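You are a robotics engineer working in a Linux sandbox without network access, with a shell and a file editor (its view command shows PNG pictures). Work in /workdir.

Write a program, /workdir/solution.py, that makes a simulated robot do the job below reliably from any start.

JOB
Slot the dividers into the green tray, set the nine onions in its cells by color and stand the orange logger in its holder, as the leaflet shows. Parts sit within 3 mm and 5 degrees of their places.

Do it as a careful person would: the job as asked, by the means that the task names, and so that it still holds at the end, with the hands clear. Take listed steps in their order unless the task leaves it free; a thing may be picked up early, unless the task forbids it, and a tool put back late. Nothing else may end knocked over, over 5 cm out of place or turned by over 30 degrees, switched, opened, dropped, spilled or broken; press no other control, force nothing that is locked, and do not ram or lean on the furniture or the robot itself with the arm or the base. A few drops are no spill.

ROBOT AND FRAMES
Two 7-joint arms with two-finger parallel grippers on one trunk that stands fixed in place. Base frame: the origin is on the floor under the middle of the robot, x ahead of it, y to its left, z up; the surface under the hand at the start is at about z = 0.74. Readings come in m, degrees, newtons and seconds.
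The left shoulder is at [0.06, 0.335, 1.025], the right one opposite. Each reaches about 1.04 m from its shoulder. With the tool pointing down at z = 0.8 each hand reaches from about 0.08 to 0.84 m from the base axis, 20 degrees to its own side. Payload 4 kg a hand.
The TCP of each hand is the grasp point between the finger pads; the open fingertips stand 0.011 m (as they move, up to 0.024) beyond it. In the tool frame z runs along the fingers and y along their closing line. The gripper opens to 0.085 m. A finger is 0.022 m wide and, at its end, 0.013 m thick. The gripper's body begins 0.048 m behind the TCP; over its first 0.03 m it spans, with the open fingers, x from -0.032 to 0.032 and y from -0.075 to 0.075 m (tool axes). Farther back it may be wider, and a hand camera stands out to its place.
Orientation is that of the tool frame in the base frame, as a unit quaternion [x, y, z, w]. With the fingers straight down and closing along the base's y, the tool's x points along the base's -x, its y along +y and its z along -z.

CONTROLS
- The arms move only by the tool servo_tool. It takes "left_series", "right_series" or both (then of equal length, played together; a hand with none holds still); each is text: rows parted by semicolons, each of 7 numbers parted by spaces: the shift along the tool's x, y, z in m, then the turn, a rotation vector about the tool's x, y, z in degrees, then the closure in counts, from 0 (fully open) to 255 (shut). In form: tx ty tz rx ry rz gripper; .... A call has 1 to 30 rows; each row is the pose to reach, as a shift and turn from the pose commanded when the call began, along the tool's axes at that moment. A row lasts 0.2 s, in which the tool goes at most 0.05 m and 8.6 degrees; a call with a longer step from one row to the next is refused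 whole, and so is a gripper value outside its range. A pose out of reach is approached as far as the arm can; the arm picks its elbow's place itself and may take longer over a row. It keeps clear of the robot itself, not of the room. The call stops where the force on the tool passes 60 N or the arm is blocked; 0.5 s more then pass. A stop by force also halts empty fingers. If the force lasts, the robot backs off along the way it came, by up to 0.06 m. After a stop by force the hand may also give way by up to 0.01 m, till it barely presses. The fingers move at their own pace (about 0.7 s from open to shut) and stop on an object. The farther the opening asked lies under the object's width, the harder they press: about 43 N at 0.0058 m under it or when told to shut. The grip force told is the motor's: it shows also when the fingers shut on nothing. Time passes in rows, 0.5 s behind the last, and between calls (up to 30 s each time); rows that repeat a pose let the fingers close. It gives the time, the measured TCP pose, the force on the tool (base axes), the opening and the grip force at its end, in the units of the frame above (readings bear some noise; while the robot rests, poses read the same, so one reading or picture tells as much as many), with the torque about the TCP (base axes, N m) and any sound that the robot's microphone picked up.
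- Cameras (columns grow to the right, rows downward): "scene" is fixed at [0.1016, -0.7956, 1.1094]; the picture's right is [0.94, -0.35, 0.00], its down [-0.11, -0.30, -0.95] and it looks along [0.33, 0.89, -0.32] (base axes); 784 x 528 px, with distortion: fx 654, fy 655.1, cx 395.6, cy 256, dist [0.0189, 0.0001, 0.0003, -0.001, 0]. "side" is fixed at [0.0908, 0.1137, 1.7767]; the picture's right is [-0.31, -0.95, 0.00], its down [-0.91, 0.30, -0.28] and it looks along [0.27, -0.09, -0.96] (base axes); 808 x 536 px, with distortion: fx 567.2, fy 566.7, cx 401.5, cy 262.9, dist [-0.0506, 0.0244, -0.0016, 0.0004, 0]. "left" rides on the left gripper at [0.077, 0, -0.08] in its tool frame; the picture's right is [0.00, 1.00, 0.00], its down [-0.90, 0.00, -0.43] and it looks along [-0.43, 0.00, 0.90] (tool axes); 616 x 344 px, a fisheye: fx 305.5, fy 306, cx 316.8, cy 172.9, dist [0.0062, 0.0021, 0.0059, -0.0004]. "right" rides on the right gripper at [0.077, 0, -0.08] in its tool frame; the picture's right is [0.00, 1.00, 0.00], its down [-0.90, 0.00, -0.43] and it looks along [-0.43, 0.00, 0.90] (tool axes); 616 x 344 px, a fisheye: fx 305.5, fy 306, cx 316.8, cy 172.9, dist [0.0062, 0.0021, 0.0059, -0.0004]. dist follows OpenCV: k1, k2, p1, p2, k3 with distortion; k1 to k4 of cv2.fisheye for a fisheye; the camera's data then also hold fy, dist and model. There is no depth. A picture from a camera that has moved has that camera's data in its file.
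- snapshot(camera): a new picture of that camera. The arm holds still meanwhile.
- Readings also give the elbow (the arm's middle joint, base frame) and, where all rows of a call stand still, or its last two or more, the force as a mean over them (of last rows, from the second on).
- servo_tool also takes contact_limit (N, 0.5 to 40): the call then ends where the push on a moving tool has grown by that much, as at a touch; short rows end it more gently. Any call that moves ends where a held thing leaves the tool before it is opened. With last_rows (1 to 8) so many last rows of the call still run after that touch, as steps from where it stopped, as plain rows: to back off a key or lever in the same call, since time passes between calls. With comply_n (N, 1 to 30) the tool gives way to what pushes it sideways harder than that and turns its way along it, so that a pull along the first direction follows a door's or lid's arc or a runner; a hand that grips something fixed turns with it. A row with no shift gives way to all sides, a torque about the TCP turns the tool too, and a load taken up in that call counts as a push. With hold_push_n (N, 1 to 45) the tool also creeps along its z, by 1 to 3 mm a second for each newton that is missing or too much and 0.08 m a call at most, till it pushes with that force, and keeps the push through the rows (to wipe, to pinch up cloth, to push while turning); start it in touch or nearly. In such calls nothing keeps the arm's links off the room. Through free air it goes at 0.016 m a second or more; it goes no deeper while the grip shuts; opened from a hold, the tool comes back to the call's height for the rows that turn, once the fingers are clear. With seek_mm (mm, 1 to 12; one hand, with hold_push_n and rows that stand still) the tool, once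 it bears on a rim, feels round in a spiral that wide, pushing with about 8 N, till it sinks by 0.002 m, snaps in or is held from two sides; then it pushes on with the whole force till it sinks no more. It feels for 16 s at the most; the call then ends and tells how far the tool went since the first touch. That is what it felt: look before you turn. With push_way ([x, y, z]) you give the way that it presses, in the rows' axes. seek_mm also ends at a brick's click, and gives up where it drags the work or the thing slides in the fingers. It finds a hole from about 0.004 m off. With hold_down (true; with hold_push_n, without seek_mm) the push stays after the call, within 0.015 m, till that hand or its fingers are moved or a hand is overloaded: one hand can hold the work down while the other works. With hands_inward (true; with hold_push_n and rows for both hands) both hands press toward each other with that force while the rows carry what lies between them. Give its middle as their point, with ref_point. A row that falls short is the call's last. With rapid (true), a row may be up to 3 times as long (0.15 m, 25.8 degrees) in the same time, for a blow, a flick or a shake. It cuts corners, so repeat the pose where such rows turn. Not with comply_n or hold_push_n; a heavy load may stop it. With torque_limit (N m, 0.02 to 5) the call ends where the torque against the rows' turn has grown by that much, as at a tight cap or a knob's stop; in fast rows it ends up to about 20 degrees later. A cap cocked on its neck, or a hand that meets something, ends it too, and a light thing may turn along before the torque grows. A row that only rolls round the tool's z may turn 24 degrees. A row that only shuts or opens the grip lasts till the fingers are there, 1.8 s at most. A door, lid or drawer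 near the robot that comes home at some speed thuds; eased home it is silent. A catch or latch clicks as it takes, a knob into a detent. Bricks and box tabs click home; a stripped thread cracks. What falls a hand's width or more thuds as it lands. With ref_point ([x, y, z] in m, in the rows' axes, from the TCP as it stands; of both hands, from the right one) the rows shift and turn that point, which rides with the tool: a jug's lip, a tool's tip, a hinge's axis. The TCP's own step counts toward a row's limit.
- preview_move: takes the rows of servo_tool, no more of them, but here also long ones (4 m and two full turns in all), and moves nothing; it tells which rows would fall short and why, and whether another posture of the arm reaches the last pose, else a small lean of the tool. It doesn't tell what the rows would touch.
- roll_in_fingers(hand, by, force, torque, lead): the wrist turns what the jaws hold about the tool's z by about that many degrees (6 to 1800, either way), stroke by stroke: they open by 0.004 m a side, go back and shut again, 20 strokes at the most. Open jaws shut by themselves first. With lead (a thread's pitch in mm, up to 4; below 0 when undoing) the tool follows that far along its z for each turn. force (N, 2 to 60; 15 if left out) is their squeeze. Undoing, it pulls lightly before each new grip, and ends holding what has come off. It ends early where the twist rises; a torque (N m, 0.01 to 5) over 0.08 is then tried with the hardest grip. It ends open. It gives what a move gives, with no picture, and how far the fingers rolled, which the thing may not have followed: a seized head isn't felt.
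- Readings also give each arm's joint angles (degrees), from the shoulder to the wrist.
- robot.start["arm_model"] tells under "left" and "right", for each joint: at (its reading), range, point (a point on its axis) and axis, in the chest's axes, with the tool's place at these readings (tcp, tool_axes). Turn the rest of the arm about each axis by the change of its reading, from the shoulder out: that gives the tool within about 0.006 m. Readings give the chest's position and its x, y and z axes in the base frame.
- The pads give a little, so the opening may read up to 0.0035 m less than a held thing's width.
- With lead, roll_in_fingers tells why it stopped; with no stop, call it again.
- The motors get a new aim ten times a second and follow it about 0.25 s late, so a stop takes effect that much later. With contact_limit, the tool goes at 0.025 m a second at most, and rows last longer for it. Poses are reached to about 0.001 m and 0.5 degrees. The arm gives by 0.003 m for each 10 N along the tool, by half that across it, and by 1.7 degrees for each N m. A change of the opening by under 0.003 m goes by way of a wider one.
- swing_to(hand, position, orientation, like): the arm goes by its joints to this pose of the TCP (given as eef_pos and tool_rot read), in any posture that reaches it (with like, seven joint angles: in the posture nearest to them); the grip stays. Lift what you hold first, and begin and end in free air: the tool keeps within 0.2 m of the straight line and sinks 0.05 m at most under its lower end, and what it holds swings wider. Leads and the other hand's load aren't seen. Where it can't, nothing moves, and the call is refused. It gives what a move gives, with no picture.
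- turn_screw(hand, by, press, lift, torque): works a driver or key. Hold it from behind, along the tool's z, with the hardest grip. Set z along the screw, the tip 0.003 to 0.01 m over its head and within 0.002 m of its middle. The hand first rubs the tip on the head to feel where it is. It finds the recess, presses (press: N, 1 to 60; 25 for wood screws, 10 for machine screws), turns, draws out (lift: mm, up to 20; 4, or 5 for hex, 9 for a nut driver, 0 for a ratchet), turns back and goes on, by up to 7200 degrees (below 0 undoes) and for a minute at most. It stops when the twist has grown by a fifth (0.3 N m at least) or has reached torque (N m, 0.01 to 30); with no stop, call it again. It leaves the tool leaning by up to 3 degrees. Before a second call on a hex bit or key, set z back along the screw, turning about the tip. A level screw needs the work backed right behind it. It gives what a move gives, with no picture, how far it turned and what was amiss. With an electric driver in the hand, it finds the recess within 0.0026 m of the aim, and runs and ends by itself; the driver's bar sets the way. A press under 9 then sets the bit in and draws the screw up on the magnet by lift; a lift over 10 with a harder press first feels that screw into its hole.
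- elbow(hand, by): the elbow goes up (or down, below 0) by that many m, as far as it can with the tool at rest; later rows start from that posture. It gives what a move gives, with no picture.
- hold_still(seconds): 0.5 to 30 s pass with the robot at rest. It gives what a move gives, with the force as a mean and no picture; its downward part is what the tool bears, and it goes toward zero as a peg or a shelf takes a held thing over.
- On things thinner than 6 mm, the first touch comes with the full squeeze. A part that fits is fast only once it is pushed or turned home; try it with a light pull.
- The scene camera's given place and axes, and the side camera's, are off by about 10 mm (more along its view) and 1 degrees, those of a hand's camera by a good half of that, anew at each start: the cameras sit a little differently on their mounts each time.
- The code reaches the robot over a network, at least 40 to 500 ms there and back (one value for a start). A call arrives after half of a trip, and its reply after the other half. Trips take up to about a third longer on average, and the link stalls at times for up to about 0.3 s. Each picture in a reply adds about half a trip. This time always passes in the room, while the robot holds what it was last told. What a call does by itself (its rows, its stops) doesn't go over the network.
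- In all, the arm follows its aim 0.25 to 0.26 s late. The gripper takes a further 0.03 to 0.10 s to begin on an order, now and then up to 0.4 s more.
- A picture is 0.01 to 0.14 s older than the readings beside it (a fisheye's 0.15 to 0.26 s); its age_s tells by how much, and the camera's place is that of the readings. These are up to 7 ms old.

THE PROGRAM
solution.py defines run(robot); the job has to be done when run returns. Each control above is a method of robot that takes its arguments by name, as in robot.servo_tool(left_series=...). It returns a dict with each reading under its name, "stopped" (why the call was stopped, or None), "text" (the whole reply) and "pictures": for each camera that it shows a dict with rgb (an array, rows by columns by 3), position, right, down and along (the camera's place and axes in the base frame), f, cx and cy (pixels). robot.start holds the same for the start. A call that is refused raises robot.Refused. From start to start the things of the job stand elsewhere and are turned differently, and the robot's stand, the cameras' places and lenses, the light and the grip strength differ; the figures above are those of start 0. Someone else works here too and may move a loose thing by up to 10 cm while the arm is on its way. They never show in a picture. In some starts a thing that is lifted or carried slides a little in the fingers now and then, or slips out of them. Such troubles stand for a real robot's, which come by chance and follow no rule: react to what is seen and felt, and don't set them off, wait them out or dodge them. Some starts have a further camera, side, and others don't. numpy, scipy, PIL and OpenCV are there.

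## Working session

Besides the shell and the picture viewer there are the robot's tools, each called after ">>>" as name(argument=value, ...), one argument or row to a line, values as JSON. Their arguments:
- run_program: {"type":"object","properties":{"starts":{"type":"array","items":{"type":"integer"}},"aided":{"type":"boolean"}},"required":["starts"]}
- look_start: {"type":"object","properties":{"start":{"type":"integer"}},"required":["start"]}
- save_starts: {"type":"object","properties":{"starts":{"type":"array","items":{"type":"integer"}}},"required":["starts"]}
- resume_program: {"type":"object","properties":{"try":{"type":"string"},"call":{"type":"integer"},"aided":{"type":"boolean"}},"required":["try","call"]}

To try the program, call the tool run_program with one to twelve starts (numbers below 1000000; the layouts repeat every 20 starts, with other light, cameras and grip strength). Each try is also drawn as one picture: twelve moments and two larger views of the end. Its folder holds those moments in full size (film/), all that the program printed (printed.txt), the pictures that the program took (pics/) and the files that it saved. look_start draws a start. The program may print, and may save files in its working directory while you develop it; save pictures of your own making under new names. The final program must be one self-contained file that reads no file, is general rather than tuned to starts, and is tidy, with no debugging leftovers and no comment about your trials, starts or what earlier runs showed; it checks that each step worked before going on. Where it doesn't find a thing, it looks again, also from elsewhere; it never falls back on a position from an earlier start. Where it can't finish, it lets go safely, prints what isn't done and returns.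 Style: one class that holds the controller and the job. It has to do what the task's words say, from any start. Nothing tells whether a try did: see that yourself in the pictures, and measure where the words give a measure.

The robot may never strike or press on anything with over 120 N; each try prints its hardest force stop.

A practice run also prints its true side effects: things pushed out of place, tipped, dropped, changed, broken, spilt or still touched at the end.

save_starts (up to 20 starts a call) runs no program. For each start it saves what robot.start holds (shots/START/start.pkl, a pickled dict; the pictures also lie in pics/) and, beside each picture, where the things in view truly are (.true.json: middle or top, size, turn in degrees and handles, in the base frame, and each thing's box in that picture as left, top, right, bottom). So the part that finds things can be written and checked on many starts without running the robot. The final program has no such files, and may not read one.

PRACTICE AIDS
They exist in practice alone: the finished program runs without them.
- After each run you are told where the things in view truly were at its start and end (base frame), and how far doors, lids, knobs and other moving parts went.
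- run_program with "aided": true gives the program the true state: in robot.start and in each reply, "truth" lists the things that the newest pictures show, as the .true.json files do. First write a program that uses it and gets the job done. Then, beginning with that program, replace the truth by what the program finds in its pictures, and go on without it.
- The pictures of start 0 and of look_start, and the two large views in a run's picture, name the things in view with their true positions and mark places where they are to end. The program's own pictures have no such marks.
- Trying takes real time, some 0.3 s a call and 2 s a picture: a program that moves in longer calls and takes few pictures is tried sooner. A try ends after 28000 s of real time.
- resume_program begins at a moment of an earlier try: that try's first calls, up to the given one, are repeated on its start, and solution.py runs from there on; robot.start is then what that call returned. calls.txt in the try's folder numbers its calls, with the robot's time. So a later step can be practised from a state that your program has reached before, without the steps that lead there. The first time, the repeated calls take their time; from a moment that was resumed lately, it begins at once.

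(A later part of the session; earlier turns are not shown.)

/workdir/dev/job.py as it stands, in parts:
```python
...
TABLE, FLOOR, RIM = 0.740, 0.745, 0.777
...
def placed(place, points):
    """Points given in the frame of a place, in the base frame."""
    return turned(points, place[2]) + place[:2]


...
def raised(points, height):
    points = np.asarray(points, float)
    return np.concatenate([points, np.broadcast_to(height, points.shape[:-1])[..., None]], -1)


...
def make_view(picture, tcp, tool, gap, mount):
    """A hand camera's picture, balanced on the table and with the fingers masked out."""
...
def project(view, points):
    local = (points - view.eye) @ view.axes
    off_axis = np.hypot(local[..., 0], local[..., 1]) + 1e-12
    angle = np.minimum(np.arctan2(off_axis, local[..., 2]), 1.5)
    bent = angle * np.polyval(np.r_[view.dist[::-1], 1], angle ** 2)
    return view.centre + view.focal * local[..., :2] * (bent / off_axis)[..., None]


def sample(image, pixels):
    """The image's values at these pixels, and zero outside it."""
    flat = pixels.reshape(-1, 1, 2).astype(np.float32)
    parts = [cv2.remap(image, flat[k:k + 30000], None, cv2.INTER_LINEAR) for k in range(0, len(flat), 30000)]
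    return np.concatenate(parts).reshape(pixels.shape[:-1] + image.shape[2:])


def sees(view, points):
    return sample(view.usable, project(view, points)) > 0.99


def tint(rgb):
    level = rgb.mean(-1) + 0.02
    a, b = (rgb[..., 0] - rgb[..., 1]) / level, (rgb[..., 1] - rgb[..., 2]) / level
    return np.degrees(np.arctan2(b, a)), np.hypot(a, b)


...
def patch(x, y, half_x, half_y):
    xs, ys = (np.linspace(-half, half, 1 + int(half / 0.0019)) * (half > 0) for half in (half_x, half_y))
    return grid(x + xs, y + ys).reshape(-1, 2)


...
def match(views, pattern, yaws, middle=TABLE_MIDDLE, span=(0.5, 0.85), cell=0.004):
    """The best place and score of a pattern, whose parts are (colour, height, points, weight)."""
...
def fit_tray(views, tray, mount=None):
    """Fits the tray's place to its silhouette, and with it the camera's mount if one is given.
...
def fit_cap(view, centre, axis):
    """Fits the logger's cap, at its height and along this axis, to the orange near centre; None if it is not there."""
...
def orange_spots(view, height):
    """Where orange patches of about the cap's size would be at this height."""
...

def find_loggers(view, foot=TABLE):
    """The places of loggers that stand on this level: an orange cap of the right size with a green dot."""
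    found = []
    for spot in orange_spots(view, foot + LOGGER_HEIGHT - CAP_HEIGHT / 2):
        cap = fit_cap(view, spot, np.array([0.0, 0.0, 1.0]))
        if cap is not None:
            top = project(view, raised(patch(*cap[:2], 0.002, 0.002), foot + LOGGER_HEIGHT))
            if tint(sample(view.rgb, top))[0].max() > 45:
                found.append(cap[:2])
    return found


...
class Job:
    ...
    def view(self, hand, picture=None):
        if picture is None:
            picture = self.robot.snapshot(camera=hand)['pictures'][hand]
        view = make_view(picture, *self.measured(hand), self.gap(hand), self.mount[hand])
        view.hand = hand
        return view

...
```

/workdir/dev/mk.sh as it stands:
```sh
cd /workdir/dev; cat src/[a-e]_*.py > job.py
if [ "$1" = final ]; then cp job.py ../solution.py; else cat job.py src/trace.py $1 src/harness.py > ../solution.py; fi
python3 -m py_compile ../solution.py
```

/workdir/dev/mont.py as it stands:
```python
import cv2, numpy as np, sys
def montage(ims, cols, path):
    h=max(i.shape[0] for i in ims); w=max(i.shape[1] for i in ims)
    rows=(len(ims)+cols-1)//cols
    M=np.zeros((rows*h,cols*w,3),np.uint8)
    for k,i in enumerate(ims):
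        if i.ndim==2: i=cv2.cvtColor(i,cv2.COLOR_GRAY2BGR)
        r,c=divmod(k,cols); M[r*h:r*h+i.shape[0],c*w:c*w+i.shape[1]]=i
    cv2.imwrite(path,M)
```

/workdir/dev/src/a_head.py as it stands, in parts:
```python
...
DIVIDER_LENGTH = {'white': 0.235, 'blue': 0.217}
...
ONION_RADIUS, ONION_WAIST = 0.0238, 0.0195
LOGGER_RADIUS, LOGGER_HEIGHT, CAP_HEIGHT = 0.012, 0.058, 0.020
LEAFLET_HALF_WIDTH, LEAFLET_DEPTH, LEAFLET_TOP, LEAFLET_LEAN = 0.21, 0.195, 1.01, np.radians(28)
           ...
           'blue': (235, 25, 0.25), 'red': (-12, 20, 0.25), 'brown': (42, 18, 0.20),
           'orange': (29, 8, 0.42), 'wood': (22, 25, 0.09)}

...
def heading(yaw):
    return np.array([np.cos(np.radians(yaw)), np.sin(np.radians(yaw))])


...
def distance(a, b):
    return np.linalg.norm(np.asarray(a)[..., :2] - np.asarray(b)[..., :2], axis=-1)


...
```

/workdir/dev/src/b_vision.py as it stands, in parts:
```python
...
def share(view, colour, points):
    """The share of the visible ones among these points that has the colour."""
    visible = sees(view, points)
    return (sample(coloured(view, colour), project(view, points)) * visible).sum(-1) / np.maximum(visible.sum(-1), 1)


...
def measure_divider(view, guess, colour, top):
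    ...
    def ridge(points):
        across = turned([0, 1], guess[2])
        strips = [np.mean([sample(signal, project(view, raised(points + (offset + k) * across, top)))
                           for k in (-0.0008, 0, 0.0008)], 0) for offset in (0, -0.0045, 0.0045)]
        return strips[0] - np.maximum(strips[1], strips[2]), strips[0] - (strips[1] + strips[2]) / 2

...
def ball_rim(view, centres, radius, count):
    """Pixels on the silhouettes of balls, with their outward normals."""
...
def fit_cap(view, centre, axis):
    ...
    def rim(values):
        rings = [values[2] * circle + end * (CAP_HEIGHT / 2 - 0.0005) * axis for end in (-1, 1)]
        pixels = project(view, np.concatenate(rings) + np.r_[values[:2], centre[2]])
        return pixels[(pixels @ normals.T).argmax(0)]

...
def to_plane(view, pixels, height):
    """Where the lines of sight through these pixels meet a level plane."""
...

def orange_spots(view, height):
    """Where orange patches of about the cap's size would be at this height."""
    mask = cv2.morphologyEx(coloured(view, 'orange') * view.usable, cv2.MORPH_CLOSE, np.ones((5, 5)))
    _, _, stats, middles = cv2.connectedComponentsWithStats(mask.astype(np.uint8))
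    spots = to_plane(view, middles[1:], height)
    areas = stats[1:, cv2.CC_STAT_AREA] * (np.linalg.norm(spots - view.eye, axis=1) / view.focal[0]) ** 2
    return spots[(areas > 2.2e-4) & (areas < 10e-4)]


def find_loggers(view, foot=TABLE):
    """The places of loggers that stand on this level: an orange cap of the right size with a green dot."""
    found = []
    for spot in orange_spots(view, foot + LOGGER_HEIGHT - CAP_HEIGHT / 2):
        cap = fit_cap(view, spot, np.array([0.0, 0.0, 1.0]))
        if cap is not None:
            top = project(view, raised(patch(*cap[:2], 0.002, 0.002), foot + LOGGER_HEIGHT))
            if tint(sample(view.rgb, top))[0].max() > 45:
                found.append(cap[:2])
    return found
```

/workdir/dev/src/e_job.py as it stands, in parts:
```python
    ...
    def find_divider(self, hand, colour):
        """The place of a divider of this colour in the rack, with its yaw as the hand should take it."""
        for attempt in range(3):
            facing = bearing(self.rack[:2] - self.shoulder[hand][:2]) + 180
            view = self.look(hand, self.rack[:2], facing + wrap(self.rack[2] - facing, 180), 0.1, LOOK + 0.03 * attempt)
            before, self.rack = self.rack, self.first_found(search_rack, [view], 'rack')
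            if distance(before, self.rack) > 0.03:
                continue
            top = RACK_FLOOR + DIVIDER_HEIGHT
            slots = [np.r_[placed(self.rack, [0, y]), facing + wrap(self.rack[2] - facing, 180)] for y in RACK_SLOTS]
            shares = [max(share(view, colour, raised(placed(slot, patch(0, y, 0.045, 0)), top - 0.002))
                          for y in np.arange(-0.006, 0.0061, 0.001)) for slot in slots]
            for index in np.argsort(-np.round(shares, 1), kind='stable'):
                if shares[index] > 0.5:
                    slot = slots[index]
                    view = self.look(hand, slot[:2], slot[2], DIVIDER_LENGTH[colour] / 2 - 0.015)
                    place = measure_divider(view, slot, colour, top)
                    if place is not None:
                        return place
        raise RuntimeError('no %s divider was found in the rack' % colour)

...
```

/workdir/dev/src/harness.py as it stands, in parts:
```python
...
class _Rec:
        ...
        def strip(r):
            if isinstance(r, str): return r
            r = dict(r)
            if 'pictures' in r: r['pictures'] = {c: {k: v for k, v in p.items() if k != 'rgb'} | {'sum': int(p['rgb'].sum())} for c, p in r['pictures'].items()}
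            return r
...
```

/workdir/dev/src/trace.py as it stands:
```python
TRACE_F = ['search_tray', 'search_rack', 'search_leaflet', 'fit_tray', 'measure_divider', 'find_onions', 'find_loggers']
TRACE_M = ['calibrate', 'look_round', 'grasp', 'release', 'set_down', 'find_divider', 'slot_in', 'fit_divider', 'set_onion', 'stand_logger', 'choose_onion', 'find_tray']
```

```bash
cd /workdir/dev; cat > ld.py <<'EOF'
"""load views from a run folder"""
from job import *
import re,json,glob,os,pickle
from mont import montage
np.set_printoptions(precision=4,suppress=True,linewidth=200)
def nums(s): return np.array([float(x) for x in re.findall(r'-?\d+\.?\d*(?:e-?\d+)?',s)])
def loadpic(p):
    d=json.load(open(p[:-4]+'.json')); d['rgb']=cv2.imread(p)[...,::-1].copy(); return d
M0=np.array([[0,-.9,-.43],[1,0,0],[0,-.43,.9]]); M0=Rotation.from_matrix(M0).as_matrix()
def views(run):
    """dict call number -> lazy view maker"""
    d='/workdir/runs/'+run; lines=open(d+'/trace.txt').read().splitlines()
    pics=sorted(p for p in glob.glob(d+'/pics/*.png') if not os.path.basename(p).startswith('000'))
    last={}; out={}; mounts={}; k=0; cal=None
    for i,l in enumerate(lines):
        s=l.strip()
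        m=re.match(r'#(\d+) ([lr])( \w+)? t\d+ \[(.*?)\].* gap (\S+)',s)
        if m: last[m[2]]=(nums(m[4]),float(m[5]))
        m=re.match(r'> calibrate\((\w+)',s)
        if m: cal=m[1]
        if cal and s.startswith('= fit_tray([view, view, view') and 'None' not in s:
            mounts[cal]=nums(s)[-6:]; cal=None
        m=re.match(r'#(\d+) snap (\w+)',s)
        if m:
            assert pics[k].endswith(m[2]+'.png'),(pics[k],s)
            nxt=[x.strip() for x in lines[i+1:i+4] if x.strip().startswith('=')]
            out[int(m[1])]=(m[2],pics[k],last[m[2][0]],nxt[0] if nxt and lines[i+1].strip().startswith('=') else ''); k+=1
    def get(n):
        h,p,(tcp,gap),_=out[n]; pic=loadpic(p); F=Rotation.from_matrix(np.c_[pic['right'],pic['down'],pic['along']]).as_matrix()
        mount=mounts.get(h,np.r_[(np.array(pic['position'])-tcp)@F,0,0,0])
        v=make_view(pic,tcp,F@M0.T,gap,mount); v.raw=pic['rgb']; v.hand=h; v.path=p; v.mount=mount; return v
    return out,get
def truth(n):
    T=[]
    for c in ['scene','left','right','side']:
        try: ts=json.load(open(f'/workdir/shots/{n%20}/pics/000_{c}.true.json'))['things']
        except: continue
        for t in ts:
            if not any(u['name']==t['name'] and u['centre']==t['centre'] for u in T): T.append(t)
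    return T
def bgr(v): return v.raw[...,::-1].copy()
def mark(im,v,pts,col=(0,0,255),r=1,s=1):
    for p in project(v,np.reshape(pts,(-1,3))): cv2.circle(im,tuple(int(round(x)) for x in (p+.5)*s-.5),r,col,-1)
EOF
cat > t6.py <<'EOF'
from ld import *
ims=[]
for run,n in (('008_start6',30),('008_start6',32),('008_start9',30),('008_start9',32)):
    o,get=views(run); 
    n=[k for k in o if 'measure_div' in o[k][3]][n==32]
    v=get(n); g=nums(o[n][3])[:3]; print(o[n][3]); im=bgr(v)
    mark(im,v,raised(placed(g,[[-.1175,0],[.1175,0]]),.782),r=2); ims.append(im)
montage(ims,2,'../view/a.png')
EOF
python3 t6.py
```

```text
= measure_divider(view, [  0.4216   0.4043 186.    ], white, 0.782) -> None
= measure_divider(view, [  0.4179   0.4401 186.    ], white, 0.782) -> None
= measure_divider(view, [  0.4327   0.3106 198.    ], white, 0.782) -> None
= measure_divider(view, [  0.4216   0.3449 198.    ], white, 0.782) -> None
```

View /workdir/view/a.png

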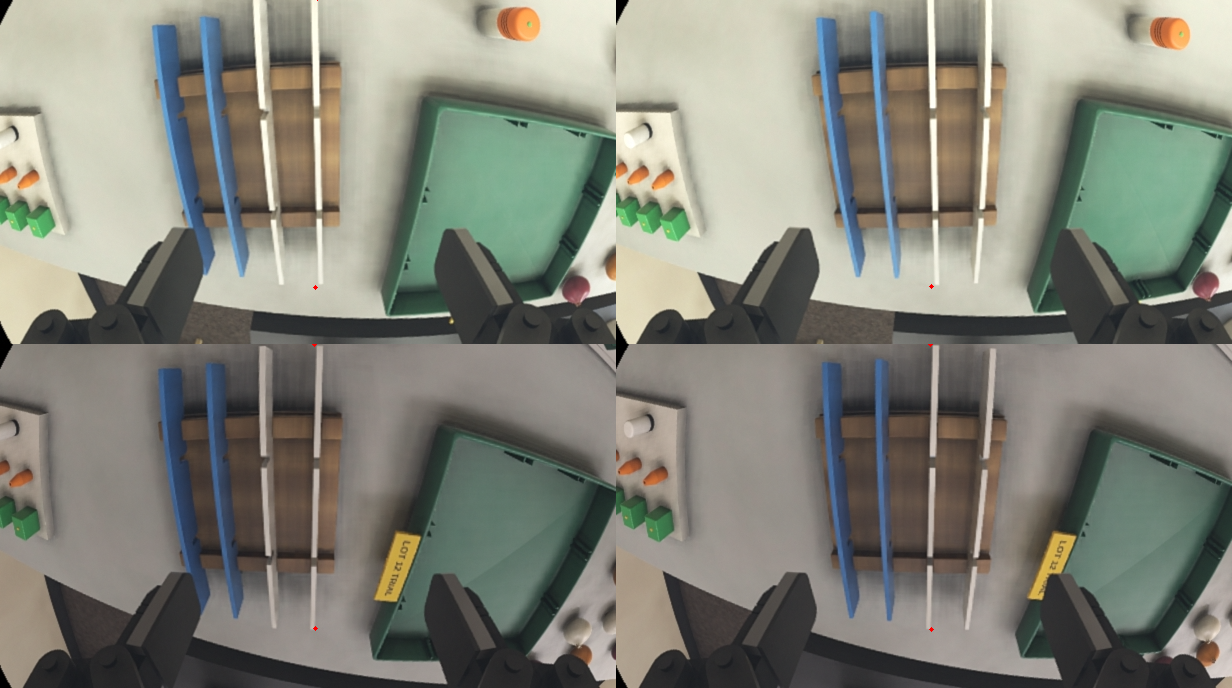

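```bash
cd /workdir/dev; cat > t7.py <<'EOF'
from ld import *
ims=[]
for s in (5,7,8,3):
    run='008_start%d'%s
    o,get=views(run); L=[t for t in truth(s) if 'logger' in t['name']][0]['centre']
    ns=[k for k in o if 'find_loggers' in o[k][3]]
    print(s,L,ns[:8])
    for n in ns[:3]:
        v=get(n); c=np.r_[L[:2],TABLE+.048]; p=project(v,c).astype(int); 
        if not sees(v,c[None])[0]: continue
        im=cv2.copyMakeBorder(bgr(v),60,60,60,60,0)[p[1]:p[1]+120,p[0]:p[0]+120]
        ims.append(cv2.resize(im,None,fx=2.5,fy=2.5,interpolation=cv2.INTER_CUBIC))
        sp=orange_spots(v,c[2]); print('  ',n,v.eye,sp, [fit_cap(v,q,np.array([0,0,1.])) for q in sp], tint(sample(v.rgb,project(v,raised(patch(*L[:2],.002,.002),TABLE+.058))))[0].round())
montage(ims,4,'../view/a.png')
EOF
python3 t7.py
```

```text
5 [0.517, 0.303, 0.769] [329, 345, 348, 364, 367, 383, 386, 402]
   329 [0.5627 0.304  0.9945] [[0.5155 0.303  0.788 ]
 [0.4563 0.1095 0.788 ]
 [0.388  0.7158 0.788 ]
 [0.387  0.6771 0.788 ]
 [0.3867 0.6357 0.788 ]
 [0.3764 0.2601 0.788 ]] [array([0.5167, 0.3029, 0.788 ]), None, None, None, None, None] [36. 30. 38. 32.]
   345 [0.5518 0.236  1.0851] [[0.5171 0.3035 0.788 ]
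 [0.3811 0.684  0.788 ]
 [0.4554 0.0999 0.788 ]
 [0.3814 0.6414 0.788 ]
 [0.3724 0.2574 0.788 ]
 [0.3051 0.1708 0.788 ]] [array([0.5173, 0.3028, 0.788 ]), None, None, None, None, None] [36. 37. 40. 44.]
   348 [0.5617 0.3068 0.9946] [[0.5157 0.3029 0.788 ]
 [0.4568 0.1098 0.788 ]
 [0.3883 0.7171 0.788 ]
 [0.3872 0.6783 0.788 ]
 [0.387  0.6361 0.788 ]
 [0.3753 0.2619 0.788 ]] [array([0.517 , 0.3031, 0.788 ]), None, None, None, None, None] [33. 31. 33. 32.]
7 [0.777, 0.331, 0.769] [316, 332, 335, 351, 354, 370, 373, 389]
   316 [0.8119 0.3317 0.989 ] [[0.6394 0.0729 0.788 ]
 [0.5053 0.7181 0.788 ]
 [0.506  0.5931 0.788 ]] [None, None, None] [50. 49. 41. 40.]
   335 [0.8134 0.3283 0.9891] [[0.6414 0.0728 0.788 ]
 [0.5058 0.7182 0.788 ]
 [0.5045 0.5946 0.788 ]] [None, None, None] [51. 52. 40. 39.]
8 [0.507, 0.289, 0.769] [310, 326, 329, 345, 361, 364, 380, 383]
   310 [0.5321 0.2493 0.9937] [[0.3819 0.1373 0.788 ]
 [0.4532 0.215  0.788 ]
 [0.5068 0.2893 0.788 ]] [None, None, array([0.5068, 0.2889, 0.788 ])] [35. 38. 35. 35.]
   326 [0.5521 0.2082 1.0838] [[0.519  0.0564 0.788 ]
 [0.5068 0.2892 0.788 ]
 [0.4535 0.2142 0.788 ]
 [0.3794 0.134  0.788 ]
 [0.3814 0.5929 0.788 ]
 [0.3816 0.6355 0.788 ]
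 [0.3814 0.6994 0.788 ]] [None, array([0.507 , 0.2884, 0.788 ]), None, None, None, None, None] [41. 38. 47. 40.]
   329 [0.5317 0.2499 0.9941] [[0.3819 0.1378 0.788 ]
 [0.4538 0.2155 0.788 ]
 [0.5067 0.2895 0.788 ]] [None, None, array([0.5067, 0.289 , 0.788 ])] [35. 37. 36. 34.]
3 [0.525, 0.221, 0.769] [308]
   308 [0.5615 0.1922 0.9937] [[0.4452 0.0641 0.788 ]
 [0.524  0.2221 0.788 ]
 [0.3134 0.1469 0.788 ]
 [0.3899 0.6272 0.788 ]] [None, array([0.5252, 0.2213, 0.788 ]), None, None] [32. 31. 48. 41.]
```

View /workdir/view/a.png

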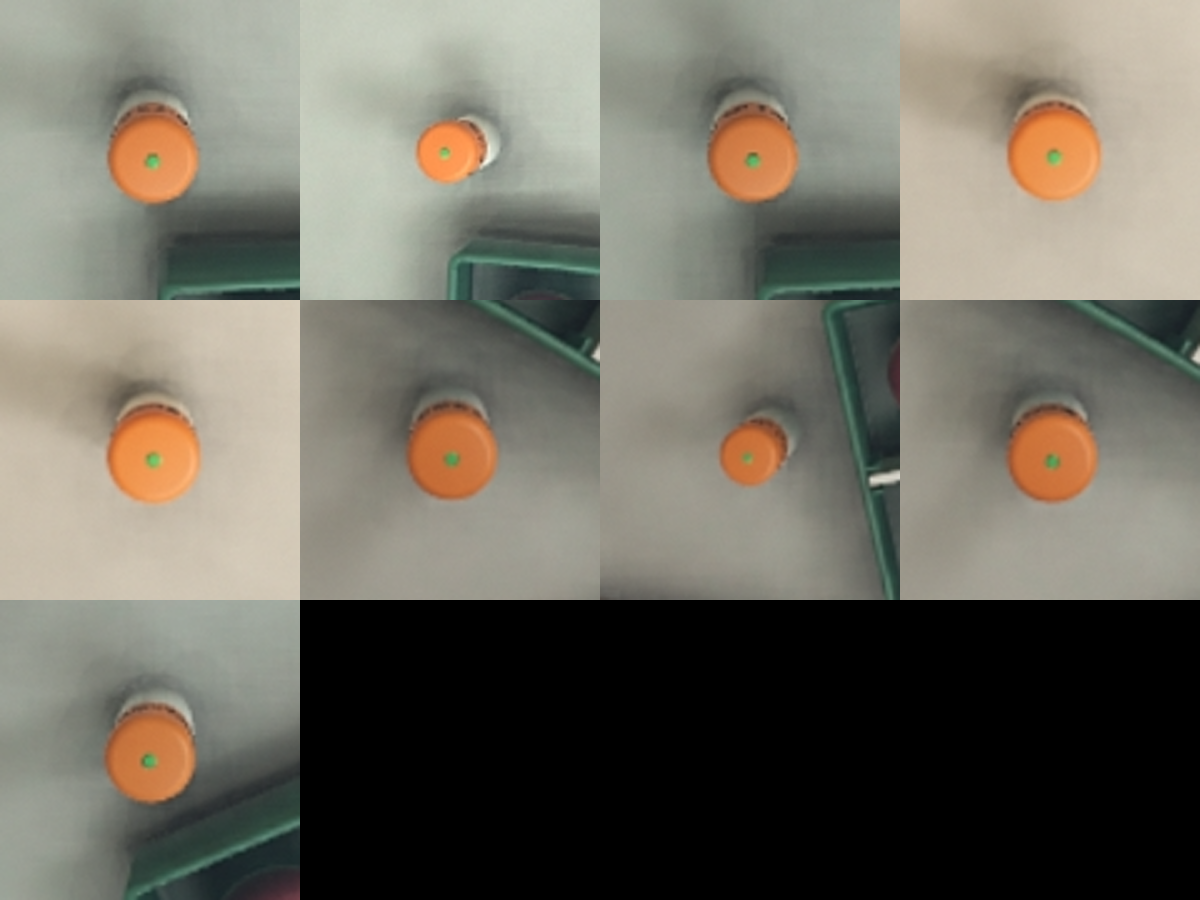

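```bash
cd /workdir/dev; cat > t8.py <<'EOF'
import re,glob,numpy as np
from ld import nums
for d in sorted(glob.glob('/workdir/runs/00[678]_*')):
    L=open(d+'/trace.txt').read().splitlines(); zs=[]; gaps=[]
    for i,l in enumerate(L):
        if '> release' in l:
            j=i-1
            while '#' not in L[j]: j-=1
            m=re.search(r'#(\d+) ([lr]) t\d+ \[(.*?)\].* gap (\S+)',L[j]); zs.append('%s%.1f%s/%.1f'%(m[2],(nums(m[3])[2]-.74)*1e3,'*' if 'STOP' in L[j] else '',float(m[4])*1e3))
    print(d[-10:],' '.join(zs), '| find_onions',sum('find_onions' in l for l in L))
EOF
python3 t8.py; awk '/> set_onion/{n++} n==2' ../runs/008_start3/trace.txt | cut -c1-190 | head -50
```

```text
006_start0 l39.0*/3.7 l38.9*/4.0 l38.1*/4.1 l38.9*/3.8 | find_onions 0
007_start1 l39.2*/3.9 l39.2*/3.7 l39.8*/4.3 l38.6*/3.8 | find_onions 9
007_start2 l39.2*/3.9 l37.5*/4.0 l39.1*/4.0 l39.1*/3.8 | find_onions 9
007_start3 l38.7*/4.1 l38.9*/4.0 l39.8*/4.1 | find_onions 0
007_start4 l40.0*/4.0 l39.0*/4.0 l40.1*/3.9 l38.7*/4.1 | find_onions 9
008_start3 l39.3*/3.8 l38.9*/3.9 l39.2*/4.1 l39.5*/3.8 r38.7*/47.2 r38.4*/45.6 l40.2*/47.2 r39.4*/45.3 r38.4*/46.9 r37.3*/47.9 r38.8*/45.8 r40.8*/47.1 r39.6*/45.5 l71.4*/23.4 | find_onions 17
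008_start5 l39.2*/4.1 l38.7*/4.0 l39.2*/4.0 l38.8*/4.0 r39.3*/48.1 r39.1*/45.5 l35.0*/47.6 l38.9*/47.4 r40.3*/45.1 r39.7*/47.4 l38.3*/49.2 r38.4*/47.2 r39.1*/49.2 r39.3*/45.2 | find_onions 18
008_start6  | find_onions 0
008_start7 l38.1*/4.3 l37.7*/4.2 l39.2*/4.0 l38.7*/3.9 l38.6*/49.7 l38.0*/45.8 l38.7*/45.9 r39.5*/45.0 r38.9*/47.2 l38.3*/47.6 r38.4*/47.7 r39.5*/47.3 r37.2*/45.0 | find_onions 17
008_start8 l38.9*/4.2 l38.9*/4.2 l38.8*/4.0 l39.4*/4.0 r39.3*/48.4 r38.0*/45.2 l39.3*/46.4 r37.8*/45.3 r38.4*/47.3 l40.4*/48.3 r39.2*/47.3 r38.3*/49.5 r38.3*/44.8 l72.6*/23.2 | find_onions 17
008_start9  | find_onions 0
> set_onion(white, [[0 1], [1 0], [-1 -1]])
  > choose_onion(white, [[0 1], [1 0], [-1 -1]])
  < choose_onion {'spot': '[ 0.5243 -0.0913]', 'radius': 0.0223, 'colour': 'white', 'score': 0.9278, 'range': 0.1889}
  #143 r t301 [0.4231, 0.0463, 0.9097] F [0.03, 0.24, -0.13] M [-0.01, 0.03, -0.01] gap 0.0666 J [ 38  37 -14  82   9  63 -16] 
  #144 r t303 [0.5102, -0.1001, 0.88] F [-0.7, 0.4, -0.4] M [0.0, -0.02, -0.03] gap 0.0666 J [ 20  37 -11  88   8  57  -3] 
  #145 snap right
  = find_onions(view) -> [{'spot': '[ 0.5171 -0.2899]', 'radius': 0.0234, 'colour': 'red', 'score': 0.721}, {'spot': '[ 0.5649 -0.2101]', 'radius': 0.0231, 'colour': 'brown', 'score': 0.7391
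  > grasp(right, [  0.5253  -0.091    0.7735 210.       0.    ], white onion, [ 0.5253 -0.091   0.74  ], 0.0456, 0.066)
    #146 r t305 [0.5102, -0.0998, 0.8802] F [-0.1, 0.0, -0.03] M [-0.01, 0.0, -0.02] gap 0.0666 J [ 20  37 -11  88   8  57  -3] 
    #147 r t306 [0.5265, -0.0912, 0.8793] F [0.6, 1.0, -0.9] M [0.03, 0.0, -0.04] gap 0.0666 J [ 20  39 -11  84   8  58  -3] 
    #148 r t308 [0.5255, -0.091, 0.8123] F [0.1, -0.1, 0.1] M [0.04, 0.0, -0.03] gap 0.0666 J [ 21  44 -10  88   9  49  -4] 
    #149 r t311 [0.525, -0.0917, 0.773] F [0.1, 0.5, -0.1] M [-0.03, 0.0, -0.01] gap 0.0666 J [22 48 -9 90 10 44 -5] 
    #150 r t313 [0.5251, -0.0915, 0.7734] F [-0.19, -0.1, 0.85] M [0.03, 0.02, -0.01] gap 0.0456 J [22 48 -9 90 10 44 -5] 
    #151 r t315 [0.5253, -0.0914, 0.8025] F [0.5, 0.3, -0.8] M [0.02, 0.02, -0.01] gap 0.0456 J [ 21  45 -10  89   9  47  -4] 
    #152 r t317 [0.5256, -0.0911, 0.8793] F [0.0, 0.4, -0.1] M [-0.03, -0.02, 0.02] gap 0.0456 J [ 21  38 -11  84   8  58  -3] 
  > find_tray(right, [0.    0.074], -49.0, 0.06)
    #153 r t320 [0.4279, 0.1269, 0.9096] F [-0.4, 0.2, -0.6] M [0.0, 0.0, 0.01] gap 0.0456 J [ 45  45 -12  66   9  70 -20] 
    #154 snap right
    = fit_tray([view], [  0.3683   0.1412 266.0989]) -> [[  0.3687   0.141  265.9864], None]
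  > set_down(right, [0.4425 0.1358 0.745 ], 216.9864, 0.036, 0.005)
    #155 r t322 [0.4421, 0.1355, 0.8791] F [0.9, 0.0, -0.5] M [-0.03, 0.01, 0.01] gap 0.0456 J [ 45  48 -11  64   9  68 -19] 
    #156 r t324 [0.441, 0.1359, 0.8139] F [0.1, 0.5, -0.6] M [-0.01, -0.02, 0.01] gap 0.0456 J [ 45  53 -11  68  10  60 -20] 
    #157 r t328 [0.4431, 0.1361, 0.7784] F [-0.9, -0.2, 0.5] M [0.04, 0.0, -0.02] gap 0.0456 J [ 45  56 -10  69  10  56 -20] STOP row 20 (right hand): the force on the tool changed by as muc
    > release(right, 0.005)
      #158 r t330 [0.4428, 0.1353, 0.7784] F [0.06, 0.3, -0.18] M [-0.04, -0.02, 0.03] gap 0.051 J [ 46  56 -10  69  10  56 -20] 
      #159 r t332 [0.4424, 0.1345, 0.8137] F [0.0, 0.0, 0.2] M [0.02, -0.03, -0.03] gap 0.051 J [ 46  53 -10  68  10  60 -20] 
  < set_down True
  > find_tray(right, [0.    0.074], -49.0, 0.06)
    #160 r t334 [0.4419, 0.1357, 0.8798] F [-0.9, 0.2, 0.2] M [0.01, 0.01, 0.04] gap 0.051 J [ 46  48 -11  64   9  68 -19] 
    #161 r t336 [0.4275, 0.1264, 0.9086] F [0.6, 0.2, -0.1] M [-0.02, 0.02, 0.02] gap 0.051 J [ 46  44 -11  66   8  70 -20] 
    #162 snap right
    = fit_tray([view], [  0.3687   0.141  265.9864]) -> [[  0.3686   0.1407 265.8323], None]
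```

```bash
cd /workdir/dev; cat > t9.py <<'EOF'
from ld import *
o,get=views('008_start3'); ns=[k for k in o if 'fit_tray([view]' in o[k][3]]
print(ns)
montage([bgr(get(ns[k])) for k in (1,5,7,9,-3,-1)],2,'../view/a.png')
EOF
python3 t9.py
```

```text
[38, 46, 60, 68, 82, 90, 104, 112, 134, 142, 154, 162, 175, 183, 196, 204, 216, 224, 236, 244, 256, 264, 276, 284, 296, 304, 317, 325]
```

View /workdir/view/a.png

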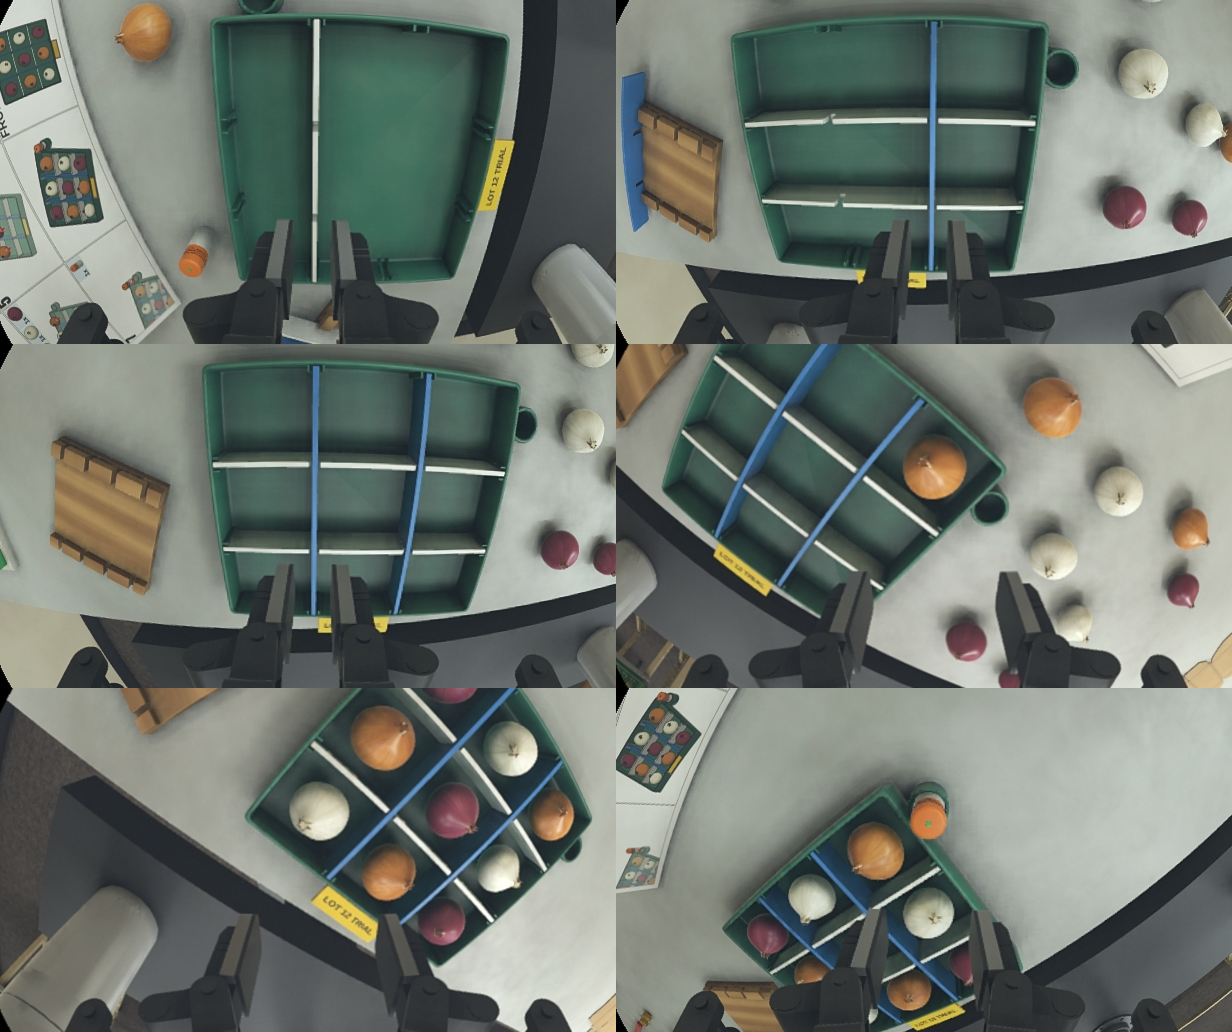

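```bash
cd /workdir/dev; python3 - <<'EOF'
import re
s=open('src/b_vision.py').read()
i=s.index('def orange_spots')
s=s[:i]+'''def find_loggers(view, foot=TABLE):
    """The places of loggers that stand on this level: a green dot amid an orange cap of the right size."""
    redness = cv2.GaussianBlur(view.rgb[..., 0] - view.rgb[..., 1], (0, 0), 0.8)
    around = cv2.morphologyEx(redness, cv2.MORPH_CLOSE, cv2.getStructuringElement(cv2.MORPH_ELLIPSE, (13, 13)))
    dip = (around - redness) * view.usable
    dots = np.argwhere((dip == cv2.dilate(dip, np.ones((9, 9)))) & (around > 0.15) & (dip > 0.4 * around))
    found = []
    for top in to_plane(view, dots[:, ::-1], foot + LOGGER_HEIGHT):
        ring = top + raised(0.007 * heading(np.arange(0, 360, 30)).T, 0)
        if share(view, 'orange', ring) > 0.9:
            cap = fit_cap(view, top - [0, 0, CAP_HEIGHT / 2], np.array([0.0, 0.0, 1.0]))
            if cap is not None and distance(cap, top) < 0.003:
                found.append(cap[:2])
    return found
'''
s=s.replace("strips = [np","strips = [np")
open('src/b_vision.py','w').write(s)
s=open('src/a_head.py').read()
s=s.replace("'orange': (29, 8, 0.42)","'orange': (38, 22, 0.35)")
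open('src/a_head.py','w').write(s)
s=open('src/e_job.py').read()
s=s.replace("slot[2], DIVIDER_LENGTH[colour] / 2 - 0.015)","slot[2], DIVIDER_LENGTH[colour] / 2 + 0.005)")
open('src/e_job.py','w').write(s)
EOF
sh mk.sh; cat > t7.py <<'EOF'
from ld import *
import sys
for s in (3,5,6,7,8,9):
    run='008_start%d'%s
    o,get=views(run); L=np.array([t for t in truth(s) if 'logger' in t['name']][0]['centre'])
    hits=[];miss=[];false=[]
    for n in list(o)[:48]:
        v=get(n); c=np.r_[L[:2],TABLE+.058]; vis=sample(v.usable,ball_rim(v,c,.02,12)[0]).min()>.99
        f=find_loggers(v); ok=[q for q in f if distance(q,L)<.015]
        false+=[(n,q) for q in f if distance(q,L)>=.015]
        r=distance(c,v.eye)/(v.eye[2]-c[2])
        if ok: hits.append(np.r_[r,(ok[0]-L[:2])*1e3])
        elif vis: miss.append((n,round(r,1)))
    hits=np.array(hits); near=hits[hits[:,0]<.8]
    print(s,len(hits),'max ratio',hits[:,0].max().round(1),'near err',near[:,1:].mean(0),near[:,1:].std(0),'maxerr',abs(hits[:,1:]).max().round(1),'miss',[(a,float(b)) for a,b in miss if b<1.6],'false',false)
EOF
python3 t7.py
```

```text
3 5 max ratio 0.5 near err [-0.397  -0.0748] [0.2518 0.2378] maxerr 0.7 miss [(12, 0.8), (22, 1.1), (24, 1.2), (60, 1.4), (68, 1.4)] false []
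5 9 max ratio 0.9 near err [-0.6402 -0.46  ] [0.4401 0.9135] maxerr 2.1 miss [(22, 1.3), (60, 1.5), (68, 1.5)] false []
6 19 max ratio 1.0 near err [-0.8512  0.4689] [0.4491 0.6082] maxerr 1.8 miss [(28, 1.1), (32, 1.0), (34, 0.9), (38, 1.0), (42, 1.0), (47, 1.1), (51, 1.0), (53, 1.0), (57, 1.0), (66, 1.1), (70, 1.0), (72, 1.0), (76, 1.0), (78, 0.8), (82, 1.0), (85, 1.1), (89, 1.0), (91, 1.0), (95, 1.0), (101, 1.0)] false []
7 1 max ratio 1.1 near err [nan nan] [nan nan] maxerr 2.3 miss [(127, 1.5), (160, 1.3), (168, 1.3), (180, 1.0), (188, 1.0)] false []
8 9 max ratio 1.0 near err [-0.0622 -1.417 ] [0.3493 0.5801] maxerr 3.4 miss [(12, 1.1), (22, 1.2), (24, 1.3), (90, 1.0)] false []
9 2 max ratio 0.9 near err [-1.586  -0.5537] [0. 0.] maxerr 2.1 miss [(12, 1.2)] false []/workdir/dev/t7.py:15: RuntimeWarning: Mean of empty slice.
  print(s,len(hits),'max ratio',hits[:,0].max().round(1),'near err',near[:,1:].mean(0),near[:,1:].std(0),'maxerr',abs(hits[:,1:]).max().round(1),'miss',[(a,float(b)) for a,b in miss if b<1.6],'false',false)
numpy/_core/_methods.py:136: RuntimeWarning: invalid value encountered in divide
  ret = um.true_divide(
numpy/_core/_methods.py:222: RuntimeWarning: Degrees of freedom <= 0 for slice
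  ret = _var(a, axis=axis, dtype=dtype, out=out, ddof=ddof,
numpy/_core/_methods.py:180: RuntimeWarning: invalid value encountered in divide
  arrmean = um.true_divide(arrmean, div, out=arrmean,
numpy/_core/_methods.py:211: RuntimeWarning: invalid value encountered in divide
  ret = um.true_divide(
```

```bash
cd /workdir/dev; cat > t10.py <<'EOF'
from ld import *
ims=[]
for s,ns in ((3,(22,60,12)),(6,(28,34,78)),(7,(180,160)),(8,(22,90))):
    run='008_start%d'%s
    o,get=views(run); L=np.array([t for t in truth(s) if 'logger' in t['name']][0]['centre'])
    for n in ns:
        v=get(n); c=np.r_[L[:2],TABLE+.035]; p=project(v,c).astype(int); S=3
        im=cv2.resize(bgr(v),None,fx=S,fy=S,interpolation=cv2.INTER_CUBIC)
        for z in (0,.038,.058): mark(im,v,raised(L[:2]+.012*heading(np.arange(0,360,30)).T,TABLE+z),(255,0,0),1,S)
        im=cv2.copyMakeBorder(im,120,120,120,120,0)[p[1]*S:p[1]*S+240,p[0]*S:p[0]*S+240]; ims.append(im)
        top=np.r_[L[:2],TABLE+.058]
        redness = cv2.GaussianBlur(v.rgb[..., 0] - v.rgb[..., 1], (0, 0), 0.8)
        around = cv2.morphologyEx(redness, cv2.MORPH_CLOSE, cv2.getStructuringElement(cv2.MORPH_ELLIPSE, (13, 13)))
        P=project(v,raised(patch(*L[:2],.004,.004),top[2])); ring = top + raised(0.007 * heading(np.arange(0, 360, 30)).T, 0)
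        print(s,n,sample(around,P).max().round(2),sample(around-redness,P).max().round(2),share(v,'orange',ring),fit_cap(v,top-[0,0,.01],np.array([0,0,1.])))
montage(ims,5,'../view/a.png')
EOF
python3 t10.py
```

```text
3 22 0.6 0.49 1.0 [0.5234 0.2193 0.788 ]
3 60 0.58 0.33 1.0 [0.5224 0.219  0.788 ]
3 12 0.6 0.37 1.0 [0.525  0.2186 0.788 ]
6 28 0.44 0.28 1.0 [0.5517 0.2793 0.788 ]
6 34 0.34 0.26 1.0 [0.5521 0.2789 0.788 ]
6 78 0.39 0.27 1.0 [0.5522 0.2789 0.788 ]
7 180 0.51 0.42 1.0 [0.7762 0.328  0.788 ]
7 160 0.48 0.18 1.0 [0.777  0.3266 0.788 ]
8 22 0.56 0.37 1.0 [0.5065 0.2849 0.788 ]
8 90 0.53 0.45 1.0 [0.5072 0.286  0.788 ]
```

View /workdir/view/a.png

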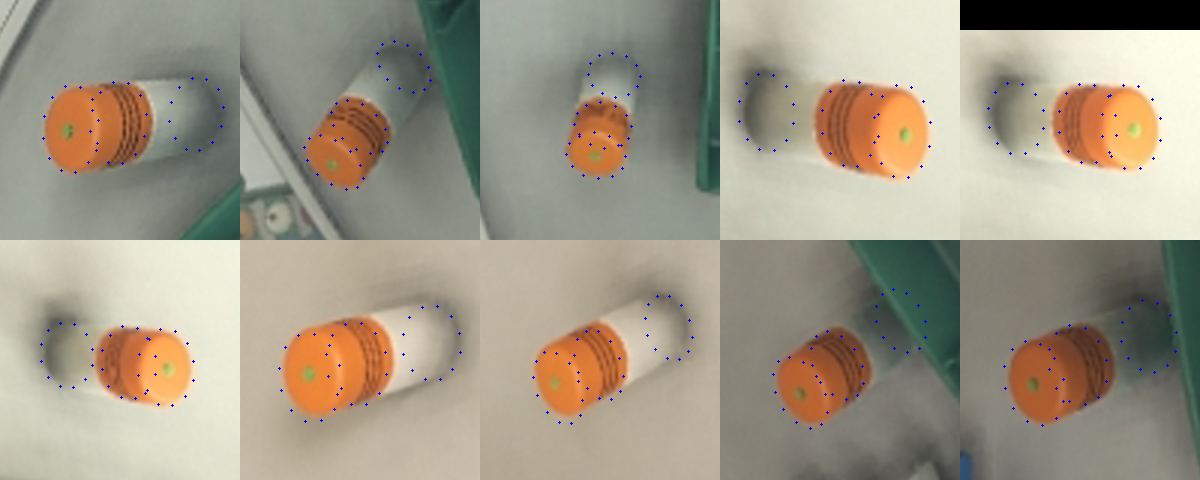

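```bash
cd /workdir/dev; sed -i 's/0.012, 0.058, 0.020/0.012, 0.058, 0.026/' src/a_head.py; sed -i 's|end \* (CAP_HEIGHT / 2 - 0.0005) \* axis|end * (CAP_HEIGHT / 2 - 0.001) * axis|' src/b_vision.py; sh mk.sh; python3 t7.py 2>/dev/null | cut -c1-250
```

```text
3 11 max ratio 1.4 near err [0.0539 0.5183] [0.1068 0.1608] maxerr 1.1 miss [] false []
5 14 max ratio 1.5 near err [-0.1473  0.2693] [0.1275 0.2441] maxerr 0.8 miss [] false []
6 40 max ratio 1.2 near err [-0.3165 -0.1906] [0.2192 0.586 ] maxerr 1.2 miss [] false []
7 10 max ratio 1.7 near err [nan nan] [nan nan] maxerr 1.7 miss [] false []
8 12 max ratio 1.3 near err [-0.0666 -0.2613] [0.2779 0.2362] maxerr 0.7 miss [(12, 1.1)] false []
9 2 max ratio 0.9 near err [-0.4021 -0.2295] [0. 0.] maxerr 0.4 miss [(12, 1.2)] false []
```

```bash
cd /workdir/dev; cat > x2.py <<'EOF'
def EXPERIMENT(j):
    sg = j.set_gap; rl = j.release
    def set_gap(hand, gap):
        sg(hand, gap)
        if gap == 0: j.view(hand)
    def release(hand, slack):
        j.view(hand); rl(hand, slack)
    j.set_gap = set_gap; j.release = release
    j.run()
EOF
sh mk.sh x2.py
```

```text
(no output)
```

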